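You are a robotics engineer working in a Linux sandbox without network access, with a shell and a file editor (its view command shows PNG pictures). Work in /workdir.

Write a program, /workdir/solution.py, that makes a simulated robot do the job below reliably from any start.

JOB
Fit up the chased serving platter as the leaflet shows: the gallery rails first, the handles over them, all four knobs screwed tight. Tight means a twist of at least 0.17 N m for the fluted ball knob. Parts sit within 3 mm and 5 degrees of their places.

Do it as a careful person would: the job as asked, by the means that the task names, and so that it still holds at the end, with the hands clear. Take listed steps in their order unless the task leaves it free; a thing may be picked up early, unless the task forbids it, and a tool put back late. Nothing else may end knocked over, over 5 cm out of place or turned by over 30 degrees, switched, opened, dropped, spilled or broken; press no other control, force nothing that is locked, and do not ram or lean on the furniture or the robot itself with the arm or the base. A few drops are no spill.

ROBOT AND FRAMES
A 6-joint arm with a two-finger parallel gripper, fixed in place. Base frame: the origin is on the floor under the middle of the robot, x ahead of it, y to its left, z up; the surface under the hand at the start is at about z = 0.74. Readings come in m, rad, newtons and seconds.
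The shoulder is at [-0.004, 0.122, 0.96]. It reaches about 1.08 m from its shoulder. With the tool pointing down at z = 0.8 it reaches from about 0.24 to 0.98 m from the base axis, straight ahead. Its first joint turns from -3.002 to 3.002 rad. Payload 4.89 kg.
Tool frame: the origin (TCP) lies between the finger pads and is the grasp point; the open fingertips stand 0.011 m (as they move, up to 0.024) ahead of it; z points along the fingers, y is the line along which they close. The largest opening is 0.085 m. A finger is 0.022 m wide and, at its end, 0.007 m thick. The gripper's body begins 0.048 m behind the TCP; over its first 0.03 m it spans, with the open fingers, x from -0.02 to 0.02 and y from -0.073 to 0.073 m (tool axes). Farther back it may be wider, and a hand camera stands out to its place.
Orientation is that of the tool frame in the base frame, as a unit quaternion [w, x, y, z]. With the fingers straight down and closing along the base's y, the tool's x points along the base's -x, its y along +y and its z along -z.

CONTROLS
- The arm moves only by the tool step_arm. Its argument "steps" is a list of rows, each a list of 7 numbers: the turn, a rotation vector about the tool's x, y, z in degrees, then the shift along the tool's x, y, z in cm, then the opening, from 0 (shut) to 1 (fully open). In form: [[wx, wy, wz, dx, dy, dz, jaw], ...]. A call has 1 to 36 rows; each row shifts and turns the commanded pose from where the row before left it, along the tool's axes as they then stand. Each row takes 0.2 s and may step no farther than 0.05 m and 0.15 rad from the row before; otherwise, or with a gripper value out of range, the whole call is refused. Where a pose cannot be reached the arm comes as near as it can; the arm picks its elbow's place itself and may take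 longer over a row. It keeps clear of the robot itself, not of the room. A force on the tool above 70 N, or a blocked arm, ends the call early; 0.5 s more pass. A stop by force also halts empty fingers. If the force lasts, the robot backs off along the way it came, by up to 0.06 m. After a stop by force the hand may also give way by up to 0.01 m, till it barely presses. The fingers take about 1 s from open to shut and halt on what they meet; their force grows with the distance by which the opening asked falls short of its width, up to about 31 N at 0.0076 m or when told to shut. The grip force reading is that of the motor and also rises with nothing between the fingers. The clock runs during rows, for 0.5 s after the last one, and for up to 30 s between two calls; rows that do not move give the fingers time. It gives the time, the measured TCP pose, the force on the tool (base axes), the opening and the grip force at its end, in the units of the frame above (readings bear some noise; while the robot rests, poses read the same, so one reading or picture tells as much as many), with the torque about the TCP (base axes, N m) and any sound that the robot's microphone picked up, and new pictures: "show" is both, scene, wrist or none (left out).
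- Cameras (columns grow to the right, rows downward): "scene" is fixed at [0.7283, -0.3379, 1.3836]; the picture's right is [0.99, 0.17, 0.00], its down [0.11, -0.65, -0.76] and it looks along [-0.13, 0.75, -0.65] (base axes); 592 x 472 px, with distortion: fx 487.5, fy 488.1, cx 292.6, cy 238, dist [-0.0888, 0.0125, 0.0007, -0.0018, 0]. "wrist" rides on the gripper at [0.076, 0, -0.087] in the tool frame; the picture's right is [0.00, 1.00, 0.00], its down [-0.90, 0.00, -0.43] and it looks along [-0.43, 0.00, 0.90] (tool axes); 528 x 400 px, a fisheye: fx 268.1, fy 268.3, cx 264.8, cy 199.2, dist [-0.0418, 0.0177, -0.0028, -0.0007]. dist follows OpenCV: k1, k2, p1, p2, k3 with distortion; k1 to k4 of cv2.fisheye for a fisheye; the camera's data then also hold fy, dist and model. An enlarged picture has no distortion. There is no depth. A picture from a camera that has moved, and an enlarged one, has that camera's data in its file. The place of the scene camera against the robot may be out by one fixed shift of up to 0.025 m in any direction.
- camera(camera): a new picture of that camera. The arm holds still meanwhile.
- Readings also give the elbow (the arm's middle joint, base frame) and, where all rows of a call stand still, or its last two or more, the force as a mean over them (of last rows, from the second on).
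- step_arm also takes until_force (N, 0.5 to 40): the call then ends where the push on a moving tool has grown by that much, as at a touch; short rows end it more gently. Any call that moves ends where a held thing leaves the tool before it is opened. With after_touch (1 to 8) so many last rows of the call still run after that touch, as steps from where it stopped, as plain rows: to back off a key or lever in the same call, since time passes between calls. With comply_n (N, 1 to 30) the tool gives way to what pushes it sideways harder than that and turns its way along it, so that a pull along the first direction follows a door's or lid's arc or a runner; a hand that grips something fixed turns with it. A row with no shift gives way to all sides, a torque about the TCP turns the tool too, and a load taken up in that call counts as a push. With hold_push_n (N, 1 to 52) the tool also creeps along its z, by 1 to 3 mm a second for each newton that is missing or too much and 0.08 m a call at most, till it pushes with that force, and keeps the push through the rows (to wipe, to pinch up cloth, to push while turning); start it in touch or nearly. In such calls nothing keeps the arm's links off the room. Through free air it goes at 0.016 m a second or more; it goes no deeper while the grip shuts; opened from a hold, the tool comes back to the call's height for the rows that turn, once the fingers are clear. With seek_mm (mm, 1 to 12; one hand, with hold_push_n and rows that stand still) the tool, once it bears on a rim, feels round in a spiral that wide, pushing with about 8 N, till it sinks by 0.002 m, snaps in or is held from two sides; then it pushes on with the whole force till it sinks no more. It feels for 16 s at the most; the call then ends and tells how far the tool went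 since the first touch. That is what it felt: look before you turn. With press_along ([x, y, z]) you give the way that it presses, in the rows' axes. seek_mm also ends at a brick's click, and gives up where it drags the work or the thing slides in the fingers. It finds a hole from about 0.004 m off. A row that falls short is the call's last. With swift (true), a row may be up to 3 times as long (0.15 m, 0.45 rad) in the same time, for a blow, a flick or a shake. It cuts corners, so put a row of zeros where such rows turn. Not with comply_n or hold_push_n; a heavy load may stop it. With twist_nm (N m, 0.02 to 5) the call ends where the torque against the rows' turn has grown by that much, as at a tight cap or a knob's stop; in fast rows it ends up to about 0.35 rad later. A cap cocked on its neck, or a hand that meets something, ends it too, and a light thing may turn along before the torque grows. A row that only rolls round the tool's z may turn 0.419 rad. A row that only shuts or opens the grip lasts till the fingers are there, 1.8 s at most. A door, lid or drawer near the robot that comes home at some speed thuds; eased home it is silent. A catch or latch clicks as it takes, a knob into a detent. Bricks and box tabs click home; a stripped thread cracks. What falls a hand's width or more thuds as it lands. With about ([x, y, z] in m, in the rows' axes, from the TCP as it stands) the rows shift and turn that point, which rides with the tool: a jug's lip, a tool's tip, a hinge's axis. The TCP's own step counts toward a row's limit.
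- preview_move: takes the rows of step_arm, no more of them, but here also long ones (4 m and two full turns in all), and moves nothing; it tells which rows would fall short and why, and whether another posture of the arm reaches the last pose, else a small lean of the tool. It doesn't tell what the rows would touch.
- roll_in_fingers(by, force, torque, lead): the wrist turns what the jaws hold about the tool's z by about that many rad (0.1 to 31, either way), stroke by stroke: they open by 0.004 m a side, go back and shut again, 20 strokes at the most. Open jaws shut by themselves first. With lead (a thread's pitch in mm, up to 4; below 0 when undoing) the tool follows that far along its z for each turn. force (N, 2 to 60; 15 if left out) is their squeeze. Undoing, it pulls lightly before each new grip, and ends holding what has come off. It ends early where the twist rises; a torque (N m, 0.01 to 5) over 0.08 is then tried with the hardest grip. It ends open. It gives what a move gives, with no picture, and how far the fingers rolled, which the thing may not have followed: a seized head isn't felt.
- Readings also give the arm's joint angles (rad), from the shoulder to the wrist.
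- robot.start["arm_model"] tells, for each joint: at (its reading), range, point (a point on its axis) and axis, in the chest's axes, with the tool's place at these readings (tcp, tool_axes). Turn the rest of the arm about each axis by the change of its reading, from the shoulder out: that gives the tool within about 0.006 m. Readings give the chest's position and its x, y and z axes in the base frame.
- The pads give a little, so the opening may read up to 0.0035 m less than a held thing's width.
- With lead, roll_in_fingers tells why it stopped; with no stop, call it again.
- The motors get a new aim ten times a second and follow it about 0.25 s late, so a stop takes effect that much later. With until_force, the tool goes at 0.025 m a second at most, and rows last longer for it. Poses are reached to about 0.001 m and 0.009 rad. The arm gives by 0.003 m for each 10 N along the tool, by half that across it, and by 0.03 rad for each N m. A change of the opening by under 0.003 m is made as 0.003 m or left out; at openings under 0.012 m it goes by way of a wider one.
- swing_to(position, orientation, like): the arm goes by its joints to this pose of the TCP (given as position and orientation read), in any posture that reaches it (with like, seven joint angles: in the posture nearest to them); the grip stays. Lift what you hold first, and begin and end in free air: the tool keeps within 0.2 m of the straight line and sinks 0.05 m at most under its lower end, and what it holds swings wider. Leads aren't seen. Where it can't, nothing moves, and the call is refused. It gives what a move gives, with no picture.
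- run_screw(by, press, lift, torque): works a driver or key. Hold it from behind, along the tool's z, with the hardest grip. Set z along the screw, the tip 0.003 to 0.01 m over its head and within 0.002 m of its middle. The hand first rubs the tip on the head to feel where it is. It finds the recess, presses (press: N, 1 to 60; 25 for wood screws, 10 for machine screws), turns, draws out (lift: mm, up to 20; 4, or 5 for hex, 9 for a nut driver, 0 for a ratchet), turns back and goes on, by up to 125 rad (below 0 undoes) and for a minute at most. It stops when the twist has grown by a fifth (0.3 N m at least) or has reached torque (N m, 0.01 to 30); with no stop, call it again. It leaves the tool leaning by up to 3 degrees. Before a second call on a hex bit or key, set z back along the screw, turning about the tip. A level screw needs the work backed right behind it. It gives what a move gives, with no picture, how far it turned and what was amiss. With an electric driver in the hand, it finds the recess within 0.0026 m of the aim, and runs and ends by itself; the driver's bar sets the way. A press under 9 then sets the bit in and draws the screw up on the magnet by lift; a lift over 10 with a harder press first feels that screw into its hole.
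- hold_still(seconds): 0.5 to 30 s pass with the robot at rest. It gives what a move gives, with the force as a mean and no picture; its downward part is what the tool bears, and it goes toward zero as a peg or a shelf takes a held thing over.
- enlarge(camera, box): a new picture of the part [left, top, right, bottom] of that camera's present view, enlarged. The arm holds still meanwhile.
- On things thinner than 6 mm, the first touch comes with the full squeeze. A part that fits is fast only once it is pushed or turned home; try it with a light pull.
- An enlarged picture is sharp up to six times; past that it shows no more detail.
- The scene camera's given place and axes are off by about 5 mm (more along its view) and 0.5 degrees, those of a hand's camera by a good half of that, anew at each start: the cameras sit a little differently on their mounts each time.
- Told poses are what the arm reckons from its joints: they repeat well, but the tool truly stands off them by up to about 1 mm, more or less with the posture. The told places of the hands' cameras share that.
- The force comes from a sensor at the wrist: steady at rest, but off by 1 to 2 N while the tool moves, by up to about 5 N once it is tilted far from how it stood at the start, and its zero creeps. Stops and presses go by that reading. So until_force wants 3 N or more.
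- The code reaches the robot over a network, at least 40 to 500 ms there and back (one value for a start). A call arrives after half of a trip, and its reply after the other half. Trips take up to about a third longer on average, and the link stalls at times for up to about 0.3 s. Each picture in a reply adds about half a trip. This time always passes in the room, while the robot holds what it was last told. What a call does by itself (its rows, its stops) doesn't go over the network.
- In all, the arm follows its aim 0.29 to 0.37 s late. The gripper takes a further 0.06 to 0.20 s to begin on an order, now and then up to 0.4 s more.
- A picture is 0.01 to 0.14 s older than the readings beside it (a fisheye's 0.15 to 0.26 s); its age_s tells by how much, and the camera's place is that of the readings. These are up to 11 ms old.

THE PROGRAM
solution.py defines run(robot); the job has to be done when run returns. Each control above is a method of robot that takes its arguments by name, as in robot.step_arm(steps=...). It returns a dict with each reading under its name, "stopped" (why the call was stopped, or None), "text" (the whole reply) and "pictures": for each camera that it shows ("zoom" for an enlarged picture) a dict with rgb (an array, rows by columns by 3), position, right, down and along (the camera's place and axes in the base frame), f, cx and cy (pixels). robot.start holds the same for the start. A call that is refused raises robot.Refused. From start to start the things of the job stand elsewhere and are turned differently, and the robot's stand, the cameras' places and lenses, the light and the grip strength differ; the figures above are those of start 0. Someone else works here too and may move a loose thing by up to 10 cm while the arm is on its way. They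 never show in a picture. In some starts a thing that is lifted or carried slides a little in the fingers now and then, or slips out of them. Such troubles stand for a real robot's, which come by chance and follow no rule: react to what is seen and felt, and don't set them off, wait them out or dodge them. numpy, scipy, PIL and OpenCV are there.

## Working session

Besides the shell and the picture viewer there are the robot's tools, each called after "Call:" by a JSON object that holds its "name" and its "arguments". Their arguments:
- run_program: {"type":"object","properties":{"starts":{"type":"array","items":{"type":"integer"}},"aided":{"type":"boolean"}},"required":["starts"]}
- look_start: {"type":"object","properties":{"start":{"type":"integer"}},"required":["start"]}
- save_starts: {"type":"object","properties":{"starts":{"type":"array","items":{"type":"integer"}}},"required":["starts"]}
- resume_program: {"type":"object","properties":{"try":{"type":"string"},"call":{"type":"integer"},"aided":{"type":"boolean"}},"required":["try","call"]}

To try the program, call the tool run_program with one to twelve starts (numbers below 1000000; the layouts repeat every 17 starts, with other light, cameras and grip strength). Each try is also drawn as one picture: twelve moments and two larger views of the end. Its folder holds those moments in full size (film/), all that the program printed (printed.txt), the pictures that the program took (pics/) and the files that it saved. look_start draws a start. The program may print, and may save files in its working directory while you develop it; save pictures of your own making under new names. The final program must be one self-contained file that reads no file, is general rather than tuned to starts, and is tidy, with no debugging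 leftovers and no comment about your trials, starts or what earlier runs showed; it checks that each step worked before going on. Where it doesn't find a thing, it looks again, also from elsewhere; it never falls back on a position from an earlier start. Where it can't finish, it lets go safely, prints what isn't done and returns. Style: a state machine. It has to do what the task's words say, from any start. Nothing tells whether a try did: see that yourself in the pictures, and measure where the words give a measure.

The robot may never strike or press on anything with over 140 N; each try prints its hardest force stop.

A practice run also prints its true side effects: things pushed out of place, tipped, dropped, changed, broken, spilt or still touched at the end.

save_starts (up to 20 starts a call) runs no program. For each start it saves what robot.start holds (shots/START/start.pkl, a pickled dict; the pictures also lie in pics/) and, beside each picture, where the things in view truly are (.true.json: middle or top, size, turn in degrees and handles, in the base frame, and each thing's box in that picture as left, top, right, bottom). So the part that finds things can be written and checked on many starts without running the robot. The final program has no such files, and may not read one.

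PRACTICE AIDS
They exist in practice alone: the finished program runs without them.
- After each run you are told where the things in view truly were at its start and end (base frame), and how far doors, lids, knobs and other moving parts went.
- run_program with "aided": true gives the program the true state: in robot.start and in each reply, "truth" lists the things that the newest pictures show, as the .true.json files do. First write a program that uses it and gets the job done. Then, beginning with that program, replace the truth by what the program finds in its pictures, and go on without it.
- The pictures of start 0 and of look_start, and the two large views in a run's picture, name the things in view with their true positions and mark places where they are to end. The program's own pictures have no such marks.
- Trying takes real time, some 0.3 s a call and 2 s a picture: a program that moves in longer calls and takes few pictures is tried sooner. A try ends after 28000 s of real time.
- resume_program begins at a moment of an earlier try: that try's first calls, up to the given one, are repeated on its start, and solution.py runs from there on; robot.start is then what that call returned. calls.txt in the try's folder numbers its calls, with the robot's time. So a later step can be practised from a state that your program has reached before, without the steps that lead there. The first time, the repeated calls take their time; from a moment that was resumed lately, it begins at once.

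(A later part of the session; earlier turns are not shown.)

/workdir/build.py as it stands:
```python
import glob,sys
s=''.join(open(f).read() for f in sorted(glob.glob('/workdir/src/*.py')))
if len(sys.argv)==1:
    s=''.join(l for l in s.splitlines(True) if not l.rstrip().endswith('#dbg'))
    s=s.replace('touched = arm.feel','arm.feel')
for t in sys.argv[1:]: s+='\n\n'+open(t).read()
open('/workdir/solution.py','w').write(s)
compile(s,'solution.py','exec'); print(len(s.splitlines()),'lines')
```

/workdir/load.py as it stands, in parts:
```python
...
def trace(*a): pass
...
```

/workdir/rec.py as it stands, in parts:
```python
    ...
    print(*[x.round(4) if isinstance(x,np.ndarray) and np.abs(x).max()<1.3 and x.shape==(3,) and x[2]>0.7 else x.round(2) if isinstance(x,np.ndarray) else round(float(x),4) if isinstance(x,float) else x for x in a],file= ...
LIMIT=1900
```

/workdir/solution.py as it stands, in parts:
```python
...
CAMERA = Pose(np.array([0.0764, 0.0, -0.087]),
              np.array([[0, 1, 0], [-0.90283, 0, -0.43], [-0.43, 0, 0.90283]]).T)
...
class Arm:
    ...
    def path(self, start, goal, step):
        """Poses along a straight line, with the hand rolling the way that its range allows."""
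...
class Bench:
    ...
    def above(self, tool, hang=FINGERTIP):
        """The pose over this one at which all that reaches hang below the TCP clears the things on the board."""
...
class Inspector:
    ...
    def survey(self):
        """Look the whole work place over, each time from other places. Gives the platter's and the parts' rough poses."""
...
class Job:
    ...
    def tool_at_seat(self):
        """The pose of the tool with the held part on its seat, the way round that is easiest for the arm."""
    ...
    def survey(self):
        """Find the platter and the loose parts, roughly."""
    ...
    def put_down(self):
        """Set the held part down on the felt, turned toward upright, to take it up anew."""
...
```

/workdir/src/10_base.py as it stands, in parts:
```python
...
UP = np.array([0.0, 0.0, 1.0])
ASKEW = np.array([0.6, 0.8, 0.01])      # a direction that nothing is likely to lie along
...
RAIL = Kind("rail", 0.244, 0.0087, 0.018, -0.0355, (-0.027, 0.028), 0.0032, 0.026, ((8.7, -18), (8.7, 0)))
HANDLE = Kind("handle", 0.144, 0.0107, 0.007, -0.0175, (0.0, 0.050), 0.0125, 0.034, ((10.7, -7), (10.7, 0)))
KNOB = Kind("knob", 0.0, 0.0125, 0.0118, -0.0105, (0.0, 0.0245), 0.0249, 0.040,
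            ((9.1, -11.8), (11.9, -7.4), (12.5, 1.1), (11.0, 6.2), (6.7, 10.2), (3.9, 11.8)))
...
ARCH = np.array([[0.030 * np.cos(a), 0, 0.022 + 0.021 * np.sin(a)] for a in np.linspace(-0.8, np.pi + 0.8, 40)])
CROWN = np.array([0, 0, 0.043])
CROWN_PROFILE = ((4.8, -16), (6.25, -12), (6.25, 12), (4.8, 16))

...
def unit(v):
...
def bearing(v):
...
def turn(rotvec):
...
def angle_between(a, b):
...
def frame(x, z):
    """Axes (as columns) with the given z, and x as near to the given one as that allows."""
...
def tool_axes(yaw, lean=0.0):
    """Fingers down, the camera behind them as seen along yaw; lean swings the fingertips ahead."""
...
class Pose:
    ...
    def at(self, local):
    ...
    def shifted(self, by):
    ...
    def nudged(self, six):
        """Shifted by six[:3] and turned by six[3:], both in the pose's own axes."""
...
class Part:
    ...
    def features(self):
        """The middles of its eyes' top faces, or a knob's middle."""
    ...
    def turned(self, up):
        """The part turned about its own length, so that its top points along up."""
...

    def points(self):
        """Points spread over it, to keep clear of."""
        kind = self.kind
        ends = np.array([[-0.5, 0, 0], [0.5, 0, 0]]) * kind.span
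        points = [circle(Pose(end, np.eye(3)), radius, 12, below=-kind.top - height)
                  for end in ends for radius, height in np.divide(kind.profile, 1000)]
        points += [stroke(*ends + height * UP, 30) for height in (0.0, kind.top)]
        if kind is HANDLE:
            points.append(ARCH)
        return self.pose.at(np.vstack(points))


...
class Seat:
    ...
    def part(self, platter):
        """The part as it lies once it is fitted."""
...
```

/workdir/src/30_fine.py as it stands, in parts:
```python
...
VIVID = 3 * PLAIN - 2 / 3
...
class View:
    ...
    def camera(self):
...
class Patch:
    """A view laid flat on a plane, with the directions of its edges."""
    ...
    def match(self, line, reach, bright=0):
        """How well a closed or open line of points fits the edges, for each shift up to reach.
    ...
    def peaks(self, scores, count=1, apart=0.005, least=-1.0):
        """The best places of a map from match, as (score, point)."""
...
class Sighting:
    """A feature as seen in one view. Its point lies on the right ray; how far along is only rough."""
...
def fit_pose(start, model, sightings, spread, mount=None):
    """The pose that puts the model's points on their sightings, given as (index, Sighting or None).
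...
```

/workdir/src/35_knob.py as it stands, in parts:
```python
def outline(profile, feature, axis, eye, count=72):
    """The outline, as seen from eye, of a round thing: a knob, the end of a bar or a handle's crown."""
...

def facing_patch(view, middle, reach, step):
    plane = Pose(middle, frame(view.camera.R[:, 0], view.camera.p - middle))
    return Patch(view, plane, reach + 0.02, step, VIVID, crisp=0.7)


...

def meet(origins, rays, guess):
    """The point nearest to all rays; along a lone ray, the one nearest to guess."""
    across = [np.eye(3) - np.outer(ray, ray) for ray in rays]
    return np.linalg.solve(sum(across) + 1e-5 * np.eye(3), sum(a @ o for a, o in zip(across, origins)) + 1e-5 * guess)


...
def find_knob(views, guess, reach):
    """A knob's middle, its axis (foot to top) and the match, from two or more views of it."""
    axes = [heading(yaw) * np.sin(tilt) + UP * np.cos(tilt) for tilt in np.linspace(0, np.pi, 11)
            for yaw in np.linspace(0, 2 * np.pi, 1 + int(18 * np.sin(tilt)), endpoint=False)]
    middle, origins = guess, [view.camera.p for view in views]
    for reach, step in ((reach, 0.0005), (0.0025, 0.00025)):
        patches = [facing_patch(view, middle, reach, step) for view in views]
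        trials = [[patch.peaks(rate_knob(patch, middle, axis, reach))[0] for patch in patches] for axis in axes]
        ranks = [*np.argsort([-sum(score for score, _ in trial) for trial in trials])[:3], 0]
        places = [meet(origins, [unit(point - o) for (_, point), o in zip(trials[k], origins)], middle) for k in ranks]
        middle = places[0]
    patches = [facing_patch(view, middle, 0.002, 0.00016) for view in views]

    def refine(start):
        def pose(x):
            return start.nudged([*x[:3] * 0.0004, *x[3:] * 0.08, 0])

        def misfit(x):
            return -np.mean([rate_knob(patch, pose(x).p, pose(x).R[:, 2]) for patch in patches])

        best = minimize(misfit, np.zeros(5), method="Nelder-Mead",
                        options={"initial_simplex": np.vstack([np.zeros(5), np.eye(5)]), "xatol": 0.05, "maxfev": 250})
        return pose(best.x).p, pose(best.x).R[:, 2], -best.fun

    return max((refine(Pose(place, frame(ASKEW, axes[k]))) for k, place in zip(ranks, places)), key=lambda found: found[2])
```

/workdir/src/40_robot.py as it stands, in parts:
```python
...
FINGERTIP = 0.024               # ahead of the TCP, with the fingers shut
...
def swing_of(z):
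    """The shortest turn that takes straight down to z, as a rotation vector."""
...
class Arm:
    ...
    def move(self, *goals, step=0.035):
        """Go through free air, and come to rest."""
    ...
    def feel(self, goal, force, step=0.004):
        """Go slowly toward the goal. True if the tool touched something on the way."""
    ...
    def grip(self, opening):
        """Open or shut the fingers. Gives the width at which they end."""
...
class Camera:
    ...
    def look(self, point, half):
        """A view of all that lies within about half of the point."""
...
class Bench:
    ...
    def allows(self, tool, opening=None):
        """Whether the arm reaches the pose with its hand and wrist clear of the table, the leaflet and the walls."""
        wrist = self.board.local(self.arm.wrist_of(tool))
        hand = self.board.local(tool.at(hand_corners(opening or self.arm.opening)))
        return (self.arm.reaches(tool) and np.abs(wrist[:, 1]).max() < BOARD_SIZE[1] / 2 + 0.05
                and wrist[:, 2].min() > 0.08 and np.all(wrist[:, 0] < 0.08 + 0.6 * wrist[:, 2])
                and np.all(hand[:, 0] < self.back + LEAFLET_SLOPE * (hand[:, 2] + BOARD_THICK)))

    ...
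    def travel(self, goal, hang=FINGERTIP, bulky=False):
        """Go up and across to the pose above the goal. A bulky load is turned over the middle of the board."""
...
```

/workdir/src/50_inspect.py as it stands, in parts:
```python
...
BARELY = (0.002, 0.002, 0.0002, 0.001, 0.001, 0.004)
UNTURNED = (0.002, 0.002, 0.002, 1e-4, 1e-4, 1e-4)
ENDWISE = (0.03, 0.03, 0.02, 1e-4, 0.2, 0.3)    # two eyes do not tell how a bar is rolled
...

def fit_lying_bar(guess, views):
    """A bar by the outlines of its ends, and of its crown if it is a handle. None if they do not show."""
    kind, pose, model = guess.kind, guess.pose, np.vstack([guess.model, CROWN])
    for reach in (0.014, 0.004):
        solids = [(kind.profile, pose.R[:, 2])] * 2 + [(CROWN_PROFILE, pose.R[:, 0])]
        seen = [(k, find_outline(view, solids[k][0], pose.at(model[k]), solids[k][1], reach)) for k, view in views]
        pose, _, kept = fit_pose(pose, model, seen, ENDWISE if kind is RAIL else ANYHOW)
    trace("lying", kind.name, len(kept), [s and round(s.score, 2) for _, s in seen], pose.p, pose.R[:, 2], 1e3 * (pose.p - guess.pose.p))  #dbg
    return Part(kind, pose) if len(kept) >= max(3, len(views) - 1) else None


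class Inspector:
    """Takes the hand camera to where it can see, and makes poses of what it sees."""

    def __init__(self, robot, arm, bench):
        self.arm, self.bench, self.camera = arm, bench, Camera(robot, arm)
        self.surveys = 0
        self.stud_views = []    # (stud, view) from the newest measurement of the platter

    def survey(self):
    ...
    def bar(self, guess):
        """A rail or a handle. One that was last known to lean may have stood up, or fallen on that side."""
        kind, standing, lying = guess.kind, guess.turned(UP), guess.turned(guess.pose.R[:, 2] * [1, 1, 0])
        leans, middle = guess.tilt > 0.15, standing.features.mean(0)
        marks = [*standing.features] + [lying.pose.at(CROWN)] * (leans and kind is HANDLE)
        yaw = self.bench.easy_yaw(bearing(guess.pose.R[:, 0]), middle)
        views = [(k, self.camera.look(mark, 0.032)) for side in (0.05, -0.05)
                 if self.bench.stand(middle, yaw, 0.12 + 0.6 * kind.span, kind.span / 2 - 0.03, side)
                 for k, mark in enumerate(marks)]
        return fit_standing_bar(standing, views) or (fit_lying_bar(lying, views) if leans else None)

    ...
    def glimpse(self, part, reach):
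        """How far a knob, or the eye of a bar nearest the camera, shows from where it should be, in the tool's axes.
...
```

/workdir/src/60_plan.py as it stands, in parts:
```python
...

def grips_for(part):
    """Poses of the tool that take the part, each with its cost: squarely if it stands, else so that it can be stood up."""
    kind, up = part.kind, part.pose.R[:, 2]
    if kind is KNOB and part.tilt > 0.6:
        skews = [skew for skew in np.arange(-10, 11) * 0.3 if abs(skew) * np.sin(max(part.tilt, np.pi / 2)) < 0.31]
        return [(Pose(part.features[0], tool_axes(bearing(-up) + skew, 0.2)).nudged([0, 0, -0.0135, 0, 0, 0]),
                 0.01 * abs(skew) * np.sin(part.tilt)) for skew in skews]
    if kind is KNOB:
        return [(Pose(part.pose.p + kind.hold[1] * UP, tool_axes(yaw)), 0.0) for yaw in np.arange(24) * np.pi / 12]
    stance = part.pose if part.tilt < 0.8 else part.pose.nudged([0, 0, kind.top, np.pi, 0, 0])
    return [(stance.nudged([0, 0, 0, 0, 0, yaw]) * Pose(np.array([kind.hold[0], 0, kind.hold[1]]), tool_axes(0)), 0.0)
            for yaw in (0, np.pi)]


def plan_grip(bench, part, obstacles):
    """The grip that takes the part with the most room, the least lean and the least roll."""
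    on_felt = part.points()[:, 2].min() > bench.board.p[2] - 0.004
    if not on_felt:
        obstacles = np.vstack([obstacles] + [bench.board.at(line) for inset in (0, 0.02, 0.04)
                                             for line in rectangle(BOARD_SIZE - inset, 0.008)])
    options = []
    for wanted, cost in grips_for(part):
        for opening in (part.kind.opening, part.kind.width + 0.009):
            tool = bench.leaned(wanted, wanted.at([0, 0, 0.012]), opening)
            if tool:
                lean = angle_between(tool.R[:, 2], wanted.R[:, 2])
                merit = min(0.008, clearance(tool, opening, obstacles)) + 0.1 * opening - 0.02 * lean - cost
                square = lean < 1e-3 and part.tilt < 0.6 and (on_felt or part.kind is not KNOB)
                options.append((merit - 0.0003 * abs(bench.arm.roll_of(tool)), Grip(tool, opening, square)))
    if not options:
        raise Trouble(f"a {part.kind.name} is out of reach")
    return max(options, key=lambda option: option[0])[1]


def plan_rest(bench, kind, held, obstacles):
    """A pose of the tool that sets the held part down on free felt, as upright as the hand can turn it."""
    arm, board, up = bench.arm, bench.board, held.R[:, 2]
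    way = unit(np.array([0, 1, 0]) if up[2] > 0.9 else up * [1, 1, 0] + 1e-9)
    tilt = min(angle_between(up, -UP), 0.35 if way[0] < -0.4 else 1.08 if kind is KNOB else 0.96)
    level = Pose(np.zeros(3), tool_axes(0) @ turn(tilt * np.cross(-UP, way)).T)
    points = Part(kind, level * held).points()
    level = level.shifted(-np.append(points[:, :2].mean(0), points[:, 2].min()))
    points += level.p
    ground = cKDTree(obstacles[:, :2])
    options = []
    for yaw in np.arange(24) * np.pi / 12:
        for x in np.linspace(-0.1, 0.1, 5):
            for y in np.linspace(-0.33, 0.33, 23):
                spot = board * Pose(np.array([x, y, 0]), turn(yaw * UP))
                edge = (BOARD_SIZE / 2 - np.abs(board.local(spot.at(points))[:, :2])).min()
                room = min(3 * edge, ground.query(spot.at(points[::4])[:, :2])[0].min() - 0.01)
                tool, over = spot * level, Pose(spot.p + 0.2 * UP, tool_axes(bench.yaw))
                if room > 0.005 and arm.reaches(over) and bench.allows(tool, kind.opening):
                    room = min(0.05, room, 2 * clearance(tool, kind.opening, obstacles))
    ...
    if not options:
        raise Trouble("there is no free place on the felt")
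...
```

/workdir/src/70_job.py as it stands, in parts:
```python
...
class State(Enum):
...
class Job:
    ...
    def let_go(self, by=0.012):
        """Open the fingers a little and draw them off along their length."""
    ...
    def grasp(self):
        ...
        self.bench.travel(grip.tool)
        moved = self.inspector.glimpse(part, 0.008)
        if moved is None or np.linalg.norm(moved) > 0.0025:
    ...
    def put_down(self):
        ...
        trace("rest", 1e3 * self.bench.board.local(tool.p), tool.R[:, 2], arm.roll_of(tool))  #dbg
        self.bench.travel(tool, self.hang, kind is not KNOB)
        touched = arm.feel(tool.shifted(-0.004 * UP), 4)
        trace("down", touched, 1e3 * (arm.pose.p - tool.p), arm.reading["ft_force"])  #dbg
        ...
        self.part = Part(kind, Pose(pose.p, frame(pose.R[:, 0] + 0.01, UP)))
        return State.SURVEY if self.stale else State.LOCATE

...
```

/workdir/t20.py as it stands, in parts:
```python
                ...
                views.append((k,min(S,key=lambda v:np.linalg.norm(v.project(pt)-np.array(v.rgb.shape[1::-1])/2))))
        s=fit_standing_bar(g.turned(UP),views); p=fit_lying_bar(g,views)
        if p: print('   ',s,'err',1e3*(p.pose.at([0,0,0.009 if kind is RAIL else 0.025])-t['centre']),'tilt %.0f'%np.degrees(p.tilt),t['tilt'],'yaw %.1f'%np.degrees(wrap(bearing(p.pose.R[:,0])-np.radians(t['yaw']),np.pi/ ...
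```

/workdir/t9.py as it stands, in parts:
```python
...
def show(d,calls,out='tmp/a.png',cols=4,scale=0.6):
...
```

View /workdir/tmp/a.png

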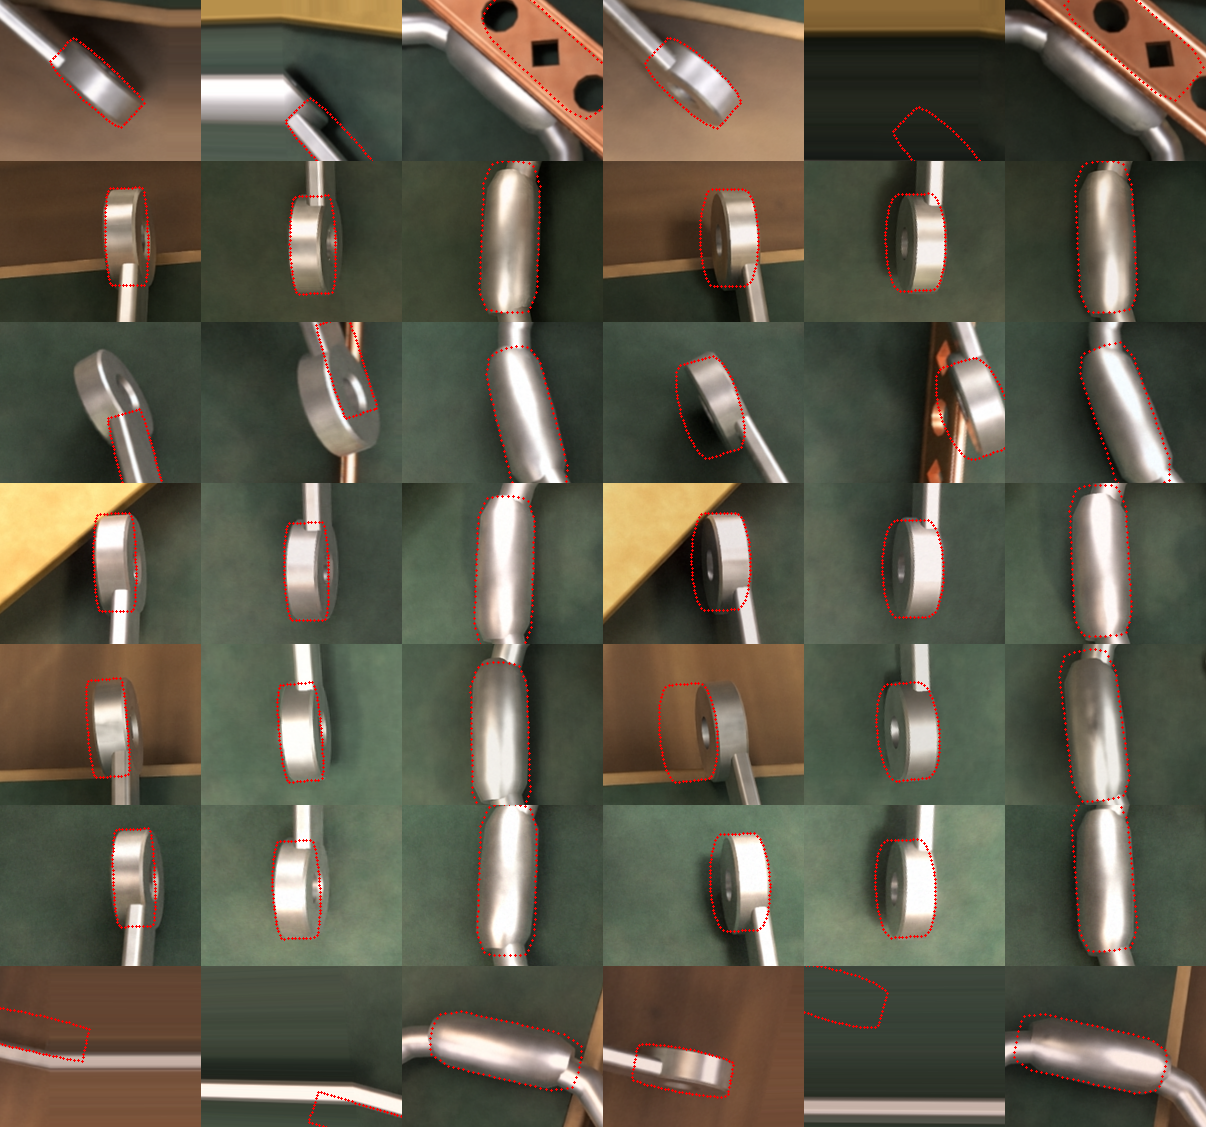

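```bash
cd /workdir && python3 - <<'EOF'
s=open('src/10_base.py').read()
s=s.replace("CROWN_PROFILE = ((4.8, -16), (6.25, -12), (6.25, 12), (4.8, 16))","CROWN_PROFILE = ((4.5, -15.5), (6.1, -11.5), (6.1, 11.5), (4.5, 15.5))")
open('src/10_base.py','w').write(s)
s=open('src/35_knob.py').read()
a=s.index("def facing_patch"); b=s.index("def meet(")
s=s[:a]+'''def arch_lines(pose, eye):
    """The lines that the arch of a lying handle shows, as seen from eye."""
    legs = [pose.at(ARCH[:15]), pose.at(ARCH[-15:])]
    return [leg + side * unit(np.cross(np.gradient(leg, axis=0), leg - eye)) for leg in legs for side in (-0.0035, 0.0035)]


def facing_patch(view, middle, half, step):
    return Patch(view, Pose(middle, frame(view.camera.R[:, 0], view.camera.p - middle)), half, step, VIVID, crisp=0.7)


def find_outline(view, profile, guess, axis, reach):
    """A round thing whose axis is known, by its outline in one view, or None."""
    patch = facing_patch(view, guess, reach + 0.02, 0.0002)
    score, point = patch.peaks(patch.match(outline(profile, guess, axis, view.camera.p), reach))[0]
    return Sighting(view, point, score) if score > 0.25 else None


def find_crown(view, pose, reach):
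    """The crown of a handle that lies on its side at about this pose, or None."""
    crown, eye = pose.at(CROWN), view.camera.p
    patch = facing_patch(view, crown, reach + 0.045, 0.0004)
    scores = sum(maximum_filter(patch.match(line, reach), 5) for line in arch_lines(pose, eye)) / 8
    score, point = patch.peaks(scores + patch.match(outline(CROWN_PROFILE, crown, pose.R[:, 0], eye), reach) / 2)[0]
    return Sighting(view, point, score) if score > 0.35 else None


'''+s[b:]
s=s.replace("facing_patch(view, middle, reach, step)","facing_patch(view, middle, reach + 0.017, step)").replace("facing_patch(view, middle, 0.002, 0.00016)","facing_patch(view, middle, 0.019, 0.00016)")
open('src/35_knob.py','w').write(s)
s=open('src/50_inspect.py').read()
a=s.index("def fit_lying_bar"); b=s.index("class Inspector")
s=s[:a]+'''def fit_lying_bar(guess, views):
    """A rail by the outlines of its ends, or a handle by its arch. None if they do not show."""
    pose, model = guess.pose, np.vstack([guess.model, CROWN])
    for reach in (0.016, 0.004):
        if guess.kind is RAIL:
            seen = [(k, find_outline(view, RAIL.profile, pose.at(model[k]), pose.R[:, 2], reach)) for k, view in views]
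        else:
            seen = [(k, find_crown(view, pose, reach)) for k, view in views if k == 2]
        pose, _, kept = fit_pose(pose, model, seen, ENDWISE if guess.kind is RAIL else UNTURNED)
    trace("lying", guess.kind.name, len(kept), [s and round(s.score, 2) for _, s in seen], pose.p, pose.R[:, 2], 1e3 * (pose.p - guess.pose.p))  #dbg
    return Part(guess.kind, pose) if len(kept) >= max(2, len(seen) - 1) else None


'''+s[b:]
s=s.replace("UNTURNED = (0.002, 0.002, 0.002, 1e-4, 1e-4, 1e-4)","UNTURNED = (0.01, 0.01, 0.01, 1e-4, 1e-4, 1e-4)")
s=s.replace("self.camera.look(mark, 0.032)) for side","self.camera.look(mark, 0.03 if k < 2 else 0.055)) for side")
s=s.replace("guess.turned(guess.pose.R[:, 2] * [1, 1, 0])\n","guess.fallen()\n")
open('src/50_inspect.py','w').write(s)
s=open('src/10_base.py').read()
s=s.replace('''    def points(self):''','''    def fallen(self):
        """The bar as it lies once it has fallen over to the side that it leans to. A handle's arch dips a little."""
        return self.turned(unit(self.pose.R[:, 2] * [1, 1, 0] + 1e-6 * ASKEW) - 0.11 * (self.kind is HANDLE) * UP)

    def points(self):''')
open('src/10_base.py','w').write(s)
EOF
sed -i 's/p=fit_lying_bar(g,views)/p=fit_lying_bar(g.fallen(),views)/' t20.py; python3 t20.py | grep -v -E "^ +(rail|handle) 0"
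```

```text
54 [('r', 0.63), ('r', 0.47), ('h', 0.7)]
    lying rail 4 [0.49, 0.7, 0.51, 0.72]
    None err [-0.2633  1.0903  0.0064] tilt 90 90 yaw 0.5
    lying handle 1 [None, 0.48]
56 [('h', 0.6)]
    lying handle 2 [0.52, 0.55]
    None err [ 2.3097 -0.6437 -0.4604] tilt 96 97 yaw -1.4
57 [('r', 0.9), ('r', 0.57), ('h', 0.61)]
    lying rail 4 [0.38, 0.71, 0.46, 0.69]
    None err [ 1.3345 -1.6824  1.3935] tilt 90 91 yaw 0.5
    lying handle 2 [0.45, 0.48]
    None err [ 1.562   0.8623 -3.2025] tilt 96 108 yaw -17.7
58 [('h', 0.69)]
    lying handle 2 [0.54, 0.55]
    None err [ 0.3941  0.1802 -0.3413] tilt 96 97 yaw -1.3
60 [('h', 0.6)]
    lying handle 2 [0.57, 0.57]
    None err [-2.3661 -0.2623  0.5022] tilt 96 96 yaw -5.4
62 [('r', 0.51), ('h', 0.64)]
    lying rail 4 [0.49, 0.68, 0.49, 0.7]
    None err [-0.3921 -1.1558  0.9086] tilt 90 90 yaw 0.6
    lying handle 2 [0.48, 0.48]
    None err [ 1.1412  1.0028 -0.0011] tilt 96 97 yaw -2.7
63 [('h', 0.66)]
    lying handle 2 [0.54, 0.54]
    None err [-0.3094 -1.1833  2.2687] tilt 96 91 yaw 13.0
65 [('h', 0.45)]
```

```bash
cd /workdir && python3 - <<'EOF'
s=open('src/60_plan.py').read()
a=s.index("def grips_for"); b=s.index("def plan_grip")
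s=s[:a]+'''def grips_for(part):
    """Poses of the tool that take the part, each with its cost: squarely if it stands, else so that it can be stood up."""
    kind, up = part.kind, part.pose.R[:, 2]
    if kind is KNOB and part.tilt > 0.6:
        skews = [skew for skew in np.arange(-10, 11) * 0.3 if abs(skew) * np.sin(max(part.tilt, np.pi / 2)) < 0.31]
        return [(Pose(part.features[0], tool_axes(bearing(-up) + skew, 0.2)).nudged([0, 0, -0.0135, 0, 0, 0]),
                 0.01 * abs(skew) * np.sin(part.tilt)) for skew in skews]
    if kind is KNOB:
        return [(Pose(part.pose.p + kind.hold[1] * UP, tool_axes(yaw)), 0.0) for yaw in np.arange(24) * np.pi / 12]
    if part.lying:
        hold, past, lean = (UP * RAIL.top / 2, 0.0036, 0.22) if kind is RAIL else (CROWN, 0.0027, 0.17)
        way = -UP * np.cos(lean) - unit(up * [1, 1, 0]) * np.sin(lean)
        return [(Pose(part.pose.at(hold) + (past - FINGERTIP) * way, frame(end * part.pose.R[:, 0], way)), 0.0) for end in (1, -1)]
    stance = part.pose if part.tilt < np.pi / 2 else part.pose.nudged([0, 0, kind.top, np.pi, 0, 0])
    return [(stance.nudged([0, 0, 0, 0, 0, yaw]) * Pose(np.array([kind.hold[0], 0, kind.hold[1]]), tool_axes(0)), 0.0)
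            for yaw in (0, np.pi)]


'''+s[b:]
s=s.replace('''    options = []
    for wanted, cost in grips_for(part):
        for opening in (part.kind.opening, part.kind.width + 0.009):''','''    options, openings = [], (part.kind.opening, part.kind.width + 0.009)
    if part.lying:
        openings = [0.008 + (RAIL.top if part.kind is RAIL else HANDLE.width)]
    for wanted, cost in grips_for(part):
        for opening in openings:''')
s=s.replace('''    way = unit(np.array([0, 1, 0]) if up[2] > 0.9 else up * [1, 1, 0] + 1e-9)
    tilt = min(angle_between(up, -UP), 0.35 if way[0] < -0.4 else 1.08 if kind is KNOB else 0.96)
''','''    way, utmost = unit(up * [1, 1, 0] + 1e-9), {RAIL: 0.68, HANDLE: 1.22, KNOB: 1.08}[kind]
    if kind is RAIL and up[2] > 0.7:
        way, utmost = np.array([0, 1, 0]), 0.96
    tilt = min(angle_between(up, -UP), 0.35 if way[0] < -0.4 else utmost)
''')
open('src/60_plan.py','w').write(s)
s=open('src/40_robot.py').read()
s=s.replace("wrist[:, 2].min() > 0.08 and","wrist[:, 2].min() > 0.12 and")
open('src/40_robot.py','w').write(s)
s=open('src/70_job.py').read()
s=s.replace("moved = self.inspector.glimpse(part, 0.008)","moved = np.zeros(3) if part.lying else self.inspector.glimpse(part, 0.008)")
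a=s.index("        self.bench.travel(tool, self.hang, kind is not KNOB)\n        touched"); b=s.index("        return State.SURVEY if self.stale else State.LOCATE")
s=s[:a]+'''        self.bench.travel(Pose(tool.p, turn(-swing_of(tool.R[:, 2])) @ tool.R), self.hang, kind is not KNOB)
        self.bench.travel(tool, self.hang)
        touched = arm.feel(tool.shifted(-0.004 * UP), 4)
        trace("down", touched, 1e3 * (arm.pose.p - tool.p), arm.reading["ft_force"])  #dbg
        self.part, self.held = Part(kind, arm.pose * self.held), None
        arm.grip(arm.reading["width"] + 0.006)
        arm.move(arm.aim.shifted(0.001 * UP - 0.012 * tool.R[:, 2] * [1, 1, 0]), step=0.002)
        self.let_go(0.003)
'''+s[b:]
open('src/70_job.py','w').write(s)
EOF
sed -n '/def put_down/,/def align/p' src/70_job.py
```

```text
    def put_down(self):
        """Set the held part down on the felt, turned toward upright, to take it up anew."""
        arm, kind = self.arm, self.part.kind
        tool = plan_rest(self.bench, kind, self.held, self.obstacles())
        trace("rest", 1e3 * self.bench.board.local(tool.p), tool.R[:, 2], arm.roll_of(tool))  #dbg
        self.bench.travel(Pose(tool.p, turn(-swing_of(tool.R[:, 2])) @ tool.R), self.hang, kind is not KNOB)
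        self.bench.travel(tool, self.hang)
        touched = arm.feel(tool.shifted(-0.004 * UP), 4)
        trace("down", touched, 1e3 * (arm.pose.p - tool.p), arm.reading["ft_force"])  #dbg
        self.part, self.held = Part(kind, arm.pose * self.held), None
        arm.grip(arm.reading["width"] + 0.006)
        arm.move(arm.aim.shifted(0.001 * UP - 0.012 * tool.R[:, 2] * [1, 1, 0]), step=0.002)
        self.let_go(0.003)
        return State.SURVEY if self.stale else State.LOCATE

    def align(self):
```

```bash
cd /workdir && cat > exp3.py <<'EOF'
class Job(Job):
    todo=[0,2,4]; dropped=False
    def choose(s):
        if not s.todo: return State.FINISH
        s.seat=s.seats[s.todo[0]]
        return super().choose()
    def inspect(s):
        s.seat=None
        return super().inspect() if s.inspector.camera.mount is CAMERA else State.CHOOSE
    def align(s):
        arm=s.arm
        if s.dropped:
            trace('RIGHTED',s.part.kind.name); s.todo=s.todo[1:]; s.dropped=False; s.put_down(); s.loose.append((0.51,s.part)); s.visits.clear(); return State.CHOOSE
        rng=np.random.default_rng(int(1e4*abs(arm.pose.p[0])))
        t=s.tool_at_seat(); a=s.bench.above(arm.aim,s.hang); P=arm.path(a,s.bench.above(t,s.hang),0.02)
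        p=P[int(rng.uniform(0,0.7)*len(P))].nudged([0,0,0,{RAIL:0.6,HANDLE:0,KNOB:0.5}[s.part.kind],0,0])
        arm.move(a,p); s.held=None; arm.grip(0.05); s.dropped=True; s.where=p.p; trace('dropped',s.part.kind.name,arm.pose.p)
        s.survey()
        s.loose=[(sc+0.3*(np.linalg.norm((q.pose.p-s.where)[:2])<0.07),q) for sc,q in s.loose]
        return State.CHOOSE
EOF
python3 build.py exp3.py rec.py && sed -i 's/^LIMIT=1900/LIMIT=900/' solution.py
```

```text
1536 lines
```

Call:
{"name": "run_program", "arguments": {"starts": [61,44,57,58,60,62,65,56], "aided": true}}

```text
start 61: the program ran to its end; ended at 718 s after 356 calls; force stops 1, the hardest at 70 N; side effects: none; picture: runs/014_start61/film.png
truly, at the start (base frame, m): chased serving platter middle [0.646, 0.389, 0.77], turned 50.0 degrees; pierced gallery rail middle [0.384, 0.286, 0.749], turned -39.0 degrees; arched scroll handle middle [0.356, 0.564, 0.775], turned -43.0 degrees; pierced gallery rail middle [0.703, 0.265, 0.759], turned 47.0 degrees; arched scroll handle middle [0.735, 0.208, 0.775], turned -43.0 degrees; fluted ball knob middle [0.232, 0.602, 0.762], turned -34.0 degrees; fluted ball knob middle [0.514, 0.51, 0.762], turned -85.0 degrees; fluted ball knob middle [0.729, 0.047, 0.762], turned 88.0 degrees; fluted ball knob middle [0.669, 0.102, 0.762], turned 100.0 degrees; green felt board middle [0.545, 0.386, 0.745], turned -43.0 degrees
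truly, at the end (base frame, m): chased serving platter middle [0.646, 0.389, 0.77], turned 50.0 degrees; pierced gallery rail middle [0.417, 0.512, 0.759], turned 47.0 degrees; arched scroll handle middle [0.351, 0.574, 0.775], turned -43.0 degrees; pierced gallery rail middle [0.703, 0.265, 0.759], turned 47.0 degrees; arched scroll handle middle [0.751, 0.179, 0.759], turned 79.0 degrees; fluted ball knob middle [0.232, 0.602, 0.762], turned -34.0 degrees; fluted ball knob middle [0.415, 0.377, 0.762], turned -73.0 degrees; fluted ball knob middle [0.729, 0.047, 0.762], turned 88.0 degrees; fluted ball knob middle [0.669, 0.102, 0.762], turned 100.0 degrees; green felt board middle [0.545, 0.386, 0.745], turned -43.0 degrees
Not fitted: 2 x rail, 2 x handle, 4 x knob
Last trouble: the rail does not come up

start 44: the program ran to its end; ended at 293 s after 187 calls; force stops 0; side effects: none; picture: runs/014_start44/film.png
truly, at the start (base frame, m): chased serving platter middle [0.646, 0.389, 0.77], turned 50.0 degrees; pierced gallery rail middle [0.384, 0.286, 0.749], turned -39.0 degrees; arched scroll handle middle [0.356, 0.564, 0.775], turned -43.0 degrees; pierced gallery rail middle [0.703, 0.265, 0.759], turned 47.0 degrees; arched scroll handle middle [0.735, 0.208, 0.775], turned -43.0 degrees; fluted ball knob middle [0.232, 0.602, 0.762], turned -34.0 degrees; fluted ball knob middle [0.514, 0.51, 0.762], turned -85.0 degrees; fluted ball knob middle [0.729, 0.047, 0.762], turned 88.0 degrees; fluted ball knob middle [0.669, 0.102, 0.762], turned 100.0 degrees; green felt board middle [0.545, 0.386, 0.745], turned -43.0 degrees
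truly, at the end (base frame, m): chased serving platter middle [0.646, 0.389, 0.77], turned 50.0 degrees; pierced gallery rail middle [0.384, 0.286, 0.749], turned -39.0 degrees; arched scroll handle middle [0.356, 0.564, 0.775], turned -43.0 degrees; pierced gallery rail middle [0.703, 0.265, 0.759], turned 47.0 degrees; arched scroll handle middle [0.735, 0.208, 0.775], turned -43.0 degrees; fluted ball knob middle [0.232, 0.602, 0.762], turned -34.0 degrees; fluted ball knob middle [0.514, 0.51, 0.762], turned -85.0 degrees; fluted ball knob middle [0.729, 0.047, 0.762], turned 88.0 degrees; fluted ball knob middle [0.669, 0.102, 0.762], turned 100.0 degrees; green felt board middle [0.545, 0.386, 0.745], turned -43.0 degrees
Not fitted: 2 x rail, 2 x handle, 4 x knob
Last trouble: something was not found, or did not go on

start 57: the program ran to its end; ended at 539 s after 288 calls; force stops 0; side effects: none; picture: runs/014_start57/film.png
truly, at the start (base frame, m): chased serving platter middle [0.631, 0.375, 0.77], turned -131.0 degrees; pierced gallery rail middle [0.415, 0.302, 0.759], turned -37.0 degrees; arched scroll handle middle [0.396, 0.499, 0.775], turned 53.0 degrees; pierced gallery rail middle [0.751, 0.146, 0.759], turned 47.0 degrees; arched scroll handle middle [0.833, 0.08, 0.775], turned 140.0 degrees; fluted ball knob middle [0.301, 0.422, 0.762], turned -65.0 degrees; fluted ball knob middle [0.424, 0.6, 0.762], turned 104.0 degrees; fluted ball knob middle [0.938, 0.154, 0.762], turned -92.0 degrees; fluted ball knob middle [0.748, 0.248, 0.762], turned 40.0 degrees; green felt board middle [0.608, 0.279, 0.745], turned -43.0 degrees
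truly, at the end (base frame, m): chased serving platter middle [0.631, 0.375, 0.77], turned -131.0 degrees; pierced gallery rail middle [0.565, 0.188, 0.759], turned -27.0 degrees; arched scroll handle middle [0.396, 0.499, 0.775], turned 53.0 degrees; pierced gallery rail middle [0.751, 0.146, 0.759], turned 47.0 degrees; arched scroll handle middle [0.809, 0.096, 0.775], turned 137.0 degrees; fluted ball knob middle [0.301, 0.422, 0.762], turned -65.0 degrees; fluted ball knob middle [0.424, 0.6, 0.762], turned 104.0 degrees; fluted ball knob middle [0.938, 0.154, 0.762], turned -92.0 degrees; fluted ball knob middle [0.366, 0.37, 0.762], turned 151.0 degrees; green felt board middle [0.608, 0.279, 0.745], turned -43.0 degrees
Not fitted: 2 x rail, 2 x handle, 4 x knob
Last trouble: something was not found, or did not go on

start 58: the program ran to its end; ended at 528 s after 246 calls; force stops 0; side effects: none; picture: runs/014_start58/film.png
truly, at the start (base frame, m): chased serving platter middle [0.608, 0.451, 0.775], turned -104.0 degrees; pierced gallery rail middle [0.43, 0.533, 0.759], turned 49.0 degrees; arched scroll handle middle [0.381, 0.575, 0.775], turned -41.0 degrees; pierced gallery rail middle [0.725, 0.278, 0.759], turned 49.0 degrees; arched scroll handle middle [0.916, 0.23, 0.775], turned -38.0 degrees; fluted ball knob middle [0.251, 0.526, 0.762], turned -20.0 degrees; fluted ball knob middle [0.415, 0.678, 0.762], turned -118.0 degrees; fluted ball knob middle [0.792, 0.109, 0.762], turned -112.0 degrees; fluted ball knob middle [0.773, 0.246, 0.762], turned 61.0 degrees; green felt board middle [0.578, 0.405, 0.745], turned -41.0 degrees
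truly, at the end (base frame, m): chased serving platter middle [0.608, 0.451, 0.775], turned -104.0 degrees; pierced gallery rail middle [0.43, 0.533, 0.759], turned 49.0 degrees; arched scroll handle middle [0.347, 0.602, 0.775], turned 95.0 degrees; pierced gallery rail middle [0.714, 0.291, 0.759], turned -115.0 degrees; arched scroll handle middle [0.916, 0.23, 0.775], turned -38.0 degrees; fluted ball knob middle [0.251, 0.526, 0.762], turned -20.0 degrees; fluted ball knob middle [0.389, 0.696, 0.762], turned -114.0 degrees; fluted ball knob middle [0.792, 0.109, 0.762], turned -112.0 degrees; fluted ball knob middle [0.73, 0.292, 0.762], turned 31.0 degrees; green felt board middle [0.578, 0.405, 0.745], turned -41.0 degrees
Not fitted: 2 x rail, 2 x handle, 4 x knob
Last trouble: something was not found, or did not go on

start 60: the program did not end by itself; ended at 28 s after 19 calls; force stops 0; side effects: none; picture: runs/014_start60/film.png
truly, at the start (base frame, m): chased serving platter middle [0.611, 0.495, 0.775], turned -47.0 degrees; pierced gallery rail middle [0.408, 0.583, 0.759], turned 49.0 degrees; arched scroll handle middle [0.41, 0.676, 0.775], turned 126.0 degrees; pierced gallery rail middle [0.73, 0.339, 0.759], turned 43.0 degrees; arched scroll handle middle [0.776, 0.185, 0.775], turned 26.0 degrees; fluted ball knob middle [0.427, 0.809, 0.762], turned -102.0 degrees; fluted ball knob middle [0.412, 0.754, 0.762], turned -47.0 degrees; fluted ball knob middle [0.664, 0.206, 0.762], turned 131.0 degrees; fluted ball knob middle [0.764, 0.317, 0.762], turned 69.0 degrees
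truly, at the end (base frame, m): chased serving platter middle [0.611, 0.495, 0.775], turned -47.0 degrees; pierced gallery rail middle [0.408, 0.583, 0.759], turned 49.0 degrees; arched scroll handle middle [0.41, 0.676, 0.775], turned 126.0 degrees; pierced gallery rail middle [0.73, 0.339, 0.759], turned 43.0 degrees; arched scroll handle middle [0.776, 0.185, 0.775], turned 26.0 degrees; fluted ball knob middle [0.427, 0.809, 0.762], turned -102.0 degrees; fluted ball knob middle [0.412, 0.754, 0.762], turned -47.0 degrees; fluted ball knob middle [0.664, 0.206, 0.762], turned 131.0 degrees; fluted ball knob middle [0.764, 0.317, 0.762], turned 69.0 degrees

start 62: the program ran to its end; ended at 541 s after 278 calls; force stops 0; side effects: none; picture: runs/014_start62/film.png
truly, at the start (base frame, m): chased serving platter middle [0.661, 0.513, 0.775], turned -48.0 degrees; pierced gallery rail middle [0.516, 0.645, 0.759], turned 42.0 degrees; arched scroll handle middle [0.445, 0.689, 0.775], turned -48.0 degrees; pierced gallery rail middle [0.777, 0.355, 0.759], turned 42.0 degrees; arched scroll handle middle [0.777, 0.293, 0.775], turned 138.0 degrees; fluted ball knob middle [0.463, 0.526, 0.762], turned 142.0 degrees; fluted ball knob middle [0.457, 0.829, 0.762], turned -35.0 degrees; fluted ball knob middle [0.883, 0.353, 0.762], turned 91.0 degrees; fluted ball knob middle [0.825, 0.512, 0.762], turned 114.0 degrees
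truly, at the end (base frame, m): chased serving platter middle [0.661, 0.513, 0.775], turned -48.0 degrees; pierced gallery rail middle [0.516, 0.645, 0.759], turned 42.0 degrees; arched scroll handle middle [0.465, 0.699, 0.775], turned -48.0 degrees; pierced gallery rail middle [0.865, 0.254, 0.759], turned 42.0 degrees; arched scroll handle middle [0.768, 0.335, 0.775], turned 116.0 degrees; fluted ball knob middle [0.49, 0.41, 0.752], turned -76.0 degrees; fluted ball knob middle [0.457, 0.829, 0.762], turned -35.0 degrees; fluted ball knob middle [0.791, 0.264, 0.762], turned 44.0 degrees; fluted ball knob middle [0.825, 0.512, 0.762], turned 114.0 degrees; green felt board middle [0.646, 0.5, 0.745], turned -48.0 degrees
Not fitted: 2 x rail, 2 x handle, 4 x knob
Last trouble: something was not found, or did not go on

start 65: the program ran to its end; ended at 932 s after 466 calls; force stops 0; side effects: none; picture: runs/014_start65/film.png
truly, at the start (base frame, m): chased serving platter middle [0.599, 0.513, 0.775], turned -134.0 degrees; pierced gallery rail middle [0.502, 0.657, 0.759], turned 45.0 degrees; arched scroll handle middle [0.325, 0.702, 0.775], turned 177.0 degrees; pierced gallery rail middle [0.518, 0.33, 0.759], turned 125.0 degrees; arched scroll handle middle [0.873, 0.31, 0.775], turned -55.0 degrees; fluted ball knob middle [0.426, 0.805, 0.762], turned -157.0 degrees; fluted ball knob middle [0.378, 0.517, 0.762], turned -19.0 degrees; fluted ball knob middle [0.621, 0.357, 0.762], turned -178.0 degrees; fluted ball knob middle [0.827, 0.183, 0.752], turned 113.0 degrees
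truly, at the end (base frame, m): chased serving platter middle [0.599, 0.513, 0.775], turned -134.0 degrees; pierced gallery rail middle [0.543, 0.599, 0.755], turned 46.0 degrees; arched scroll handle middle [0.325, 0.702, 0.775], turned 177.0 degrees; pierced gallery rail middle [0.518, 0.33, 0.759], turned 125.0 degrees; arched scroll handle middle [0.873, 0.31, 0.775], turned -55.0 degrees; fluted ball knob middle [0.427, 0.805, 0.762], turned -157.0 degrees; fluted ball knob middle [0.378, 0.517, 0.762], turned -19.0 degrees; fluted ball knob middle [0.621, 0.357, 0.762], turned -178.0 degrees; fluted ball knob middle [0.827, 0.183, 0.752], turned 113.0 degrees; green felt board middle [0.574, 0.487, 0.745], turned -48.0 degrees
Not fitted: 2 x rail, 2 x handle, 4 x knob
Last trouble: the fingers missed the rail

start 56: the program ran to its end; ended at 644 s after 380 calls; force stops 0; side effects: none; picture: runs/014_start56/film.png
truly, at the start (base frame, m): chased serving platter middle [0.58, 0.332, 0.775], turned -8.0 degrees; pierced gallery rail middle [0.414, 0.449, 0.759], turned 46.0 degrees; arched scroll handle middle [0.367, 0.494, 0.775], turned -44.0 degrees; pierced gallery rail middle [0.692, 0.176, 0.759], turned 46.0 degrees; arched scroll handle middle [0.689, 0.052, 0.775], turned 175.0 degrees; fluted ball knob middle [0.234, 0.455, 0.762], turned -9.0 degrees; fluted ball knob middle [0.293, 0.57, 0.762], turned 158.0 degrees; fluted ball knob middle [0.835, 0.074, 0.762], turned 31.0 degrees; fluted ball knob middle [0.895, 0.139, 0.762], turned 152.0 degrees
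truly, at the end (base frame, m): chased serving platter middle [0.58, 0.332, 0.775], turned -8.0 degrees; pierced gallery rail middle [0.414, 0.448, 0.759], turned 46.0 degrees; arched scroll handle middle [0.376, 0.558, 0.775], turned -29.0 degrees; pierced gallery rail middle [0.683, 0.186, 0.759], turned 1.0 degrees; arched scroll handle middle [0.689, 0.052, 0.775], turned 175.0 degrees; fluted ball knob middle [0.36, 0.417, 0.762], turned -91.0 degrees; fluted ball knob middle [0.293, 0.57, 0.762], turned 158.0 degrees; fluted ball knob middle [0.835, 0.074, 0.762], turned 31.0 degrees; fluted ball knob middle [0.895, 0.139, 0.762], turned 152.0 degrees; green felt board middle [0.553, 0.312, 0.745], turned -44.0 degrees
Not fitted: 2 x rail, 2 x handle, 4 x knob
Last trouble: something was not found, or did not go on
```

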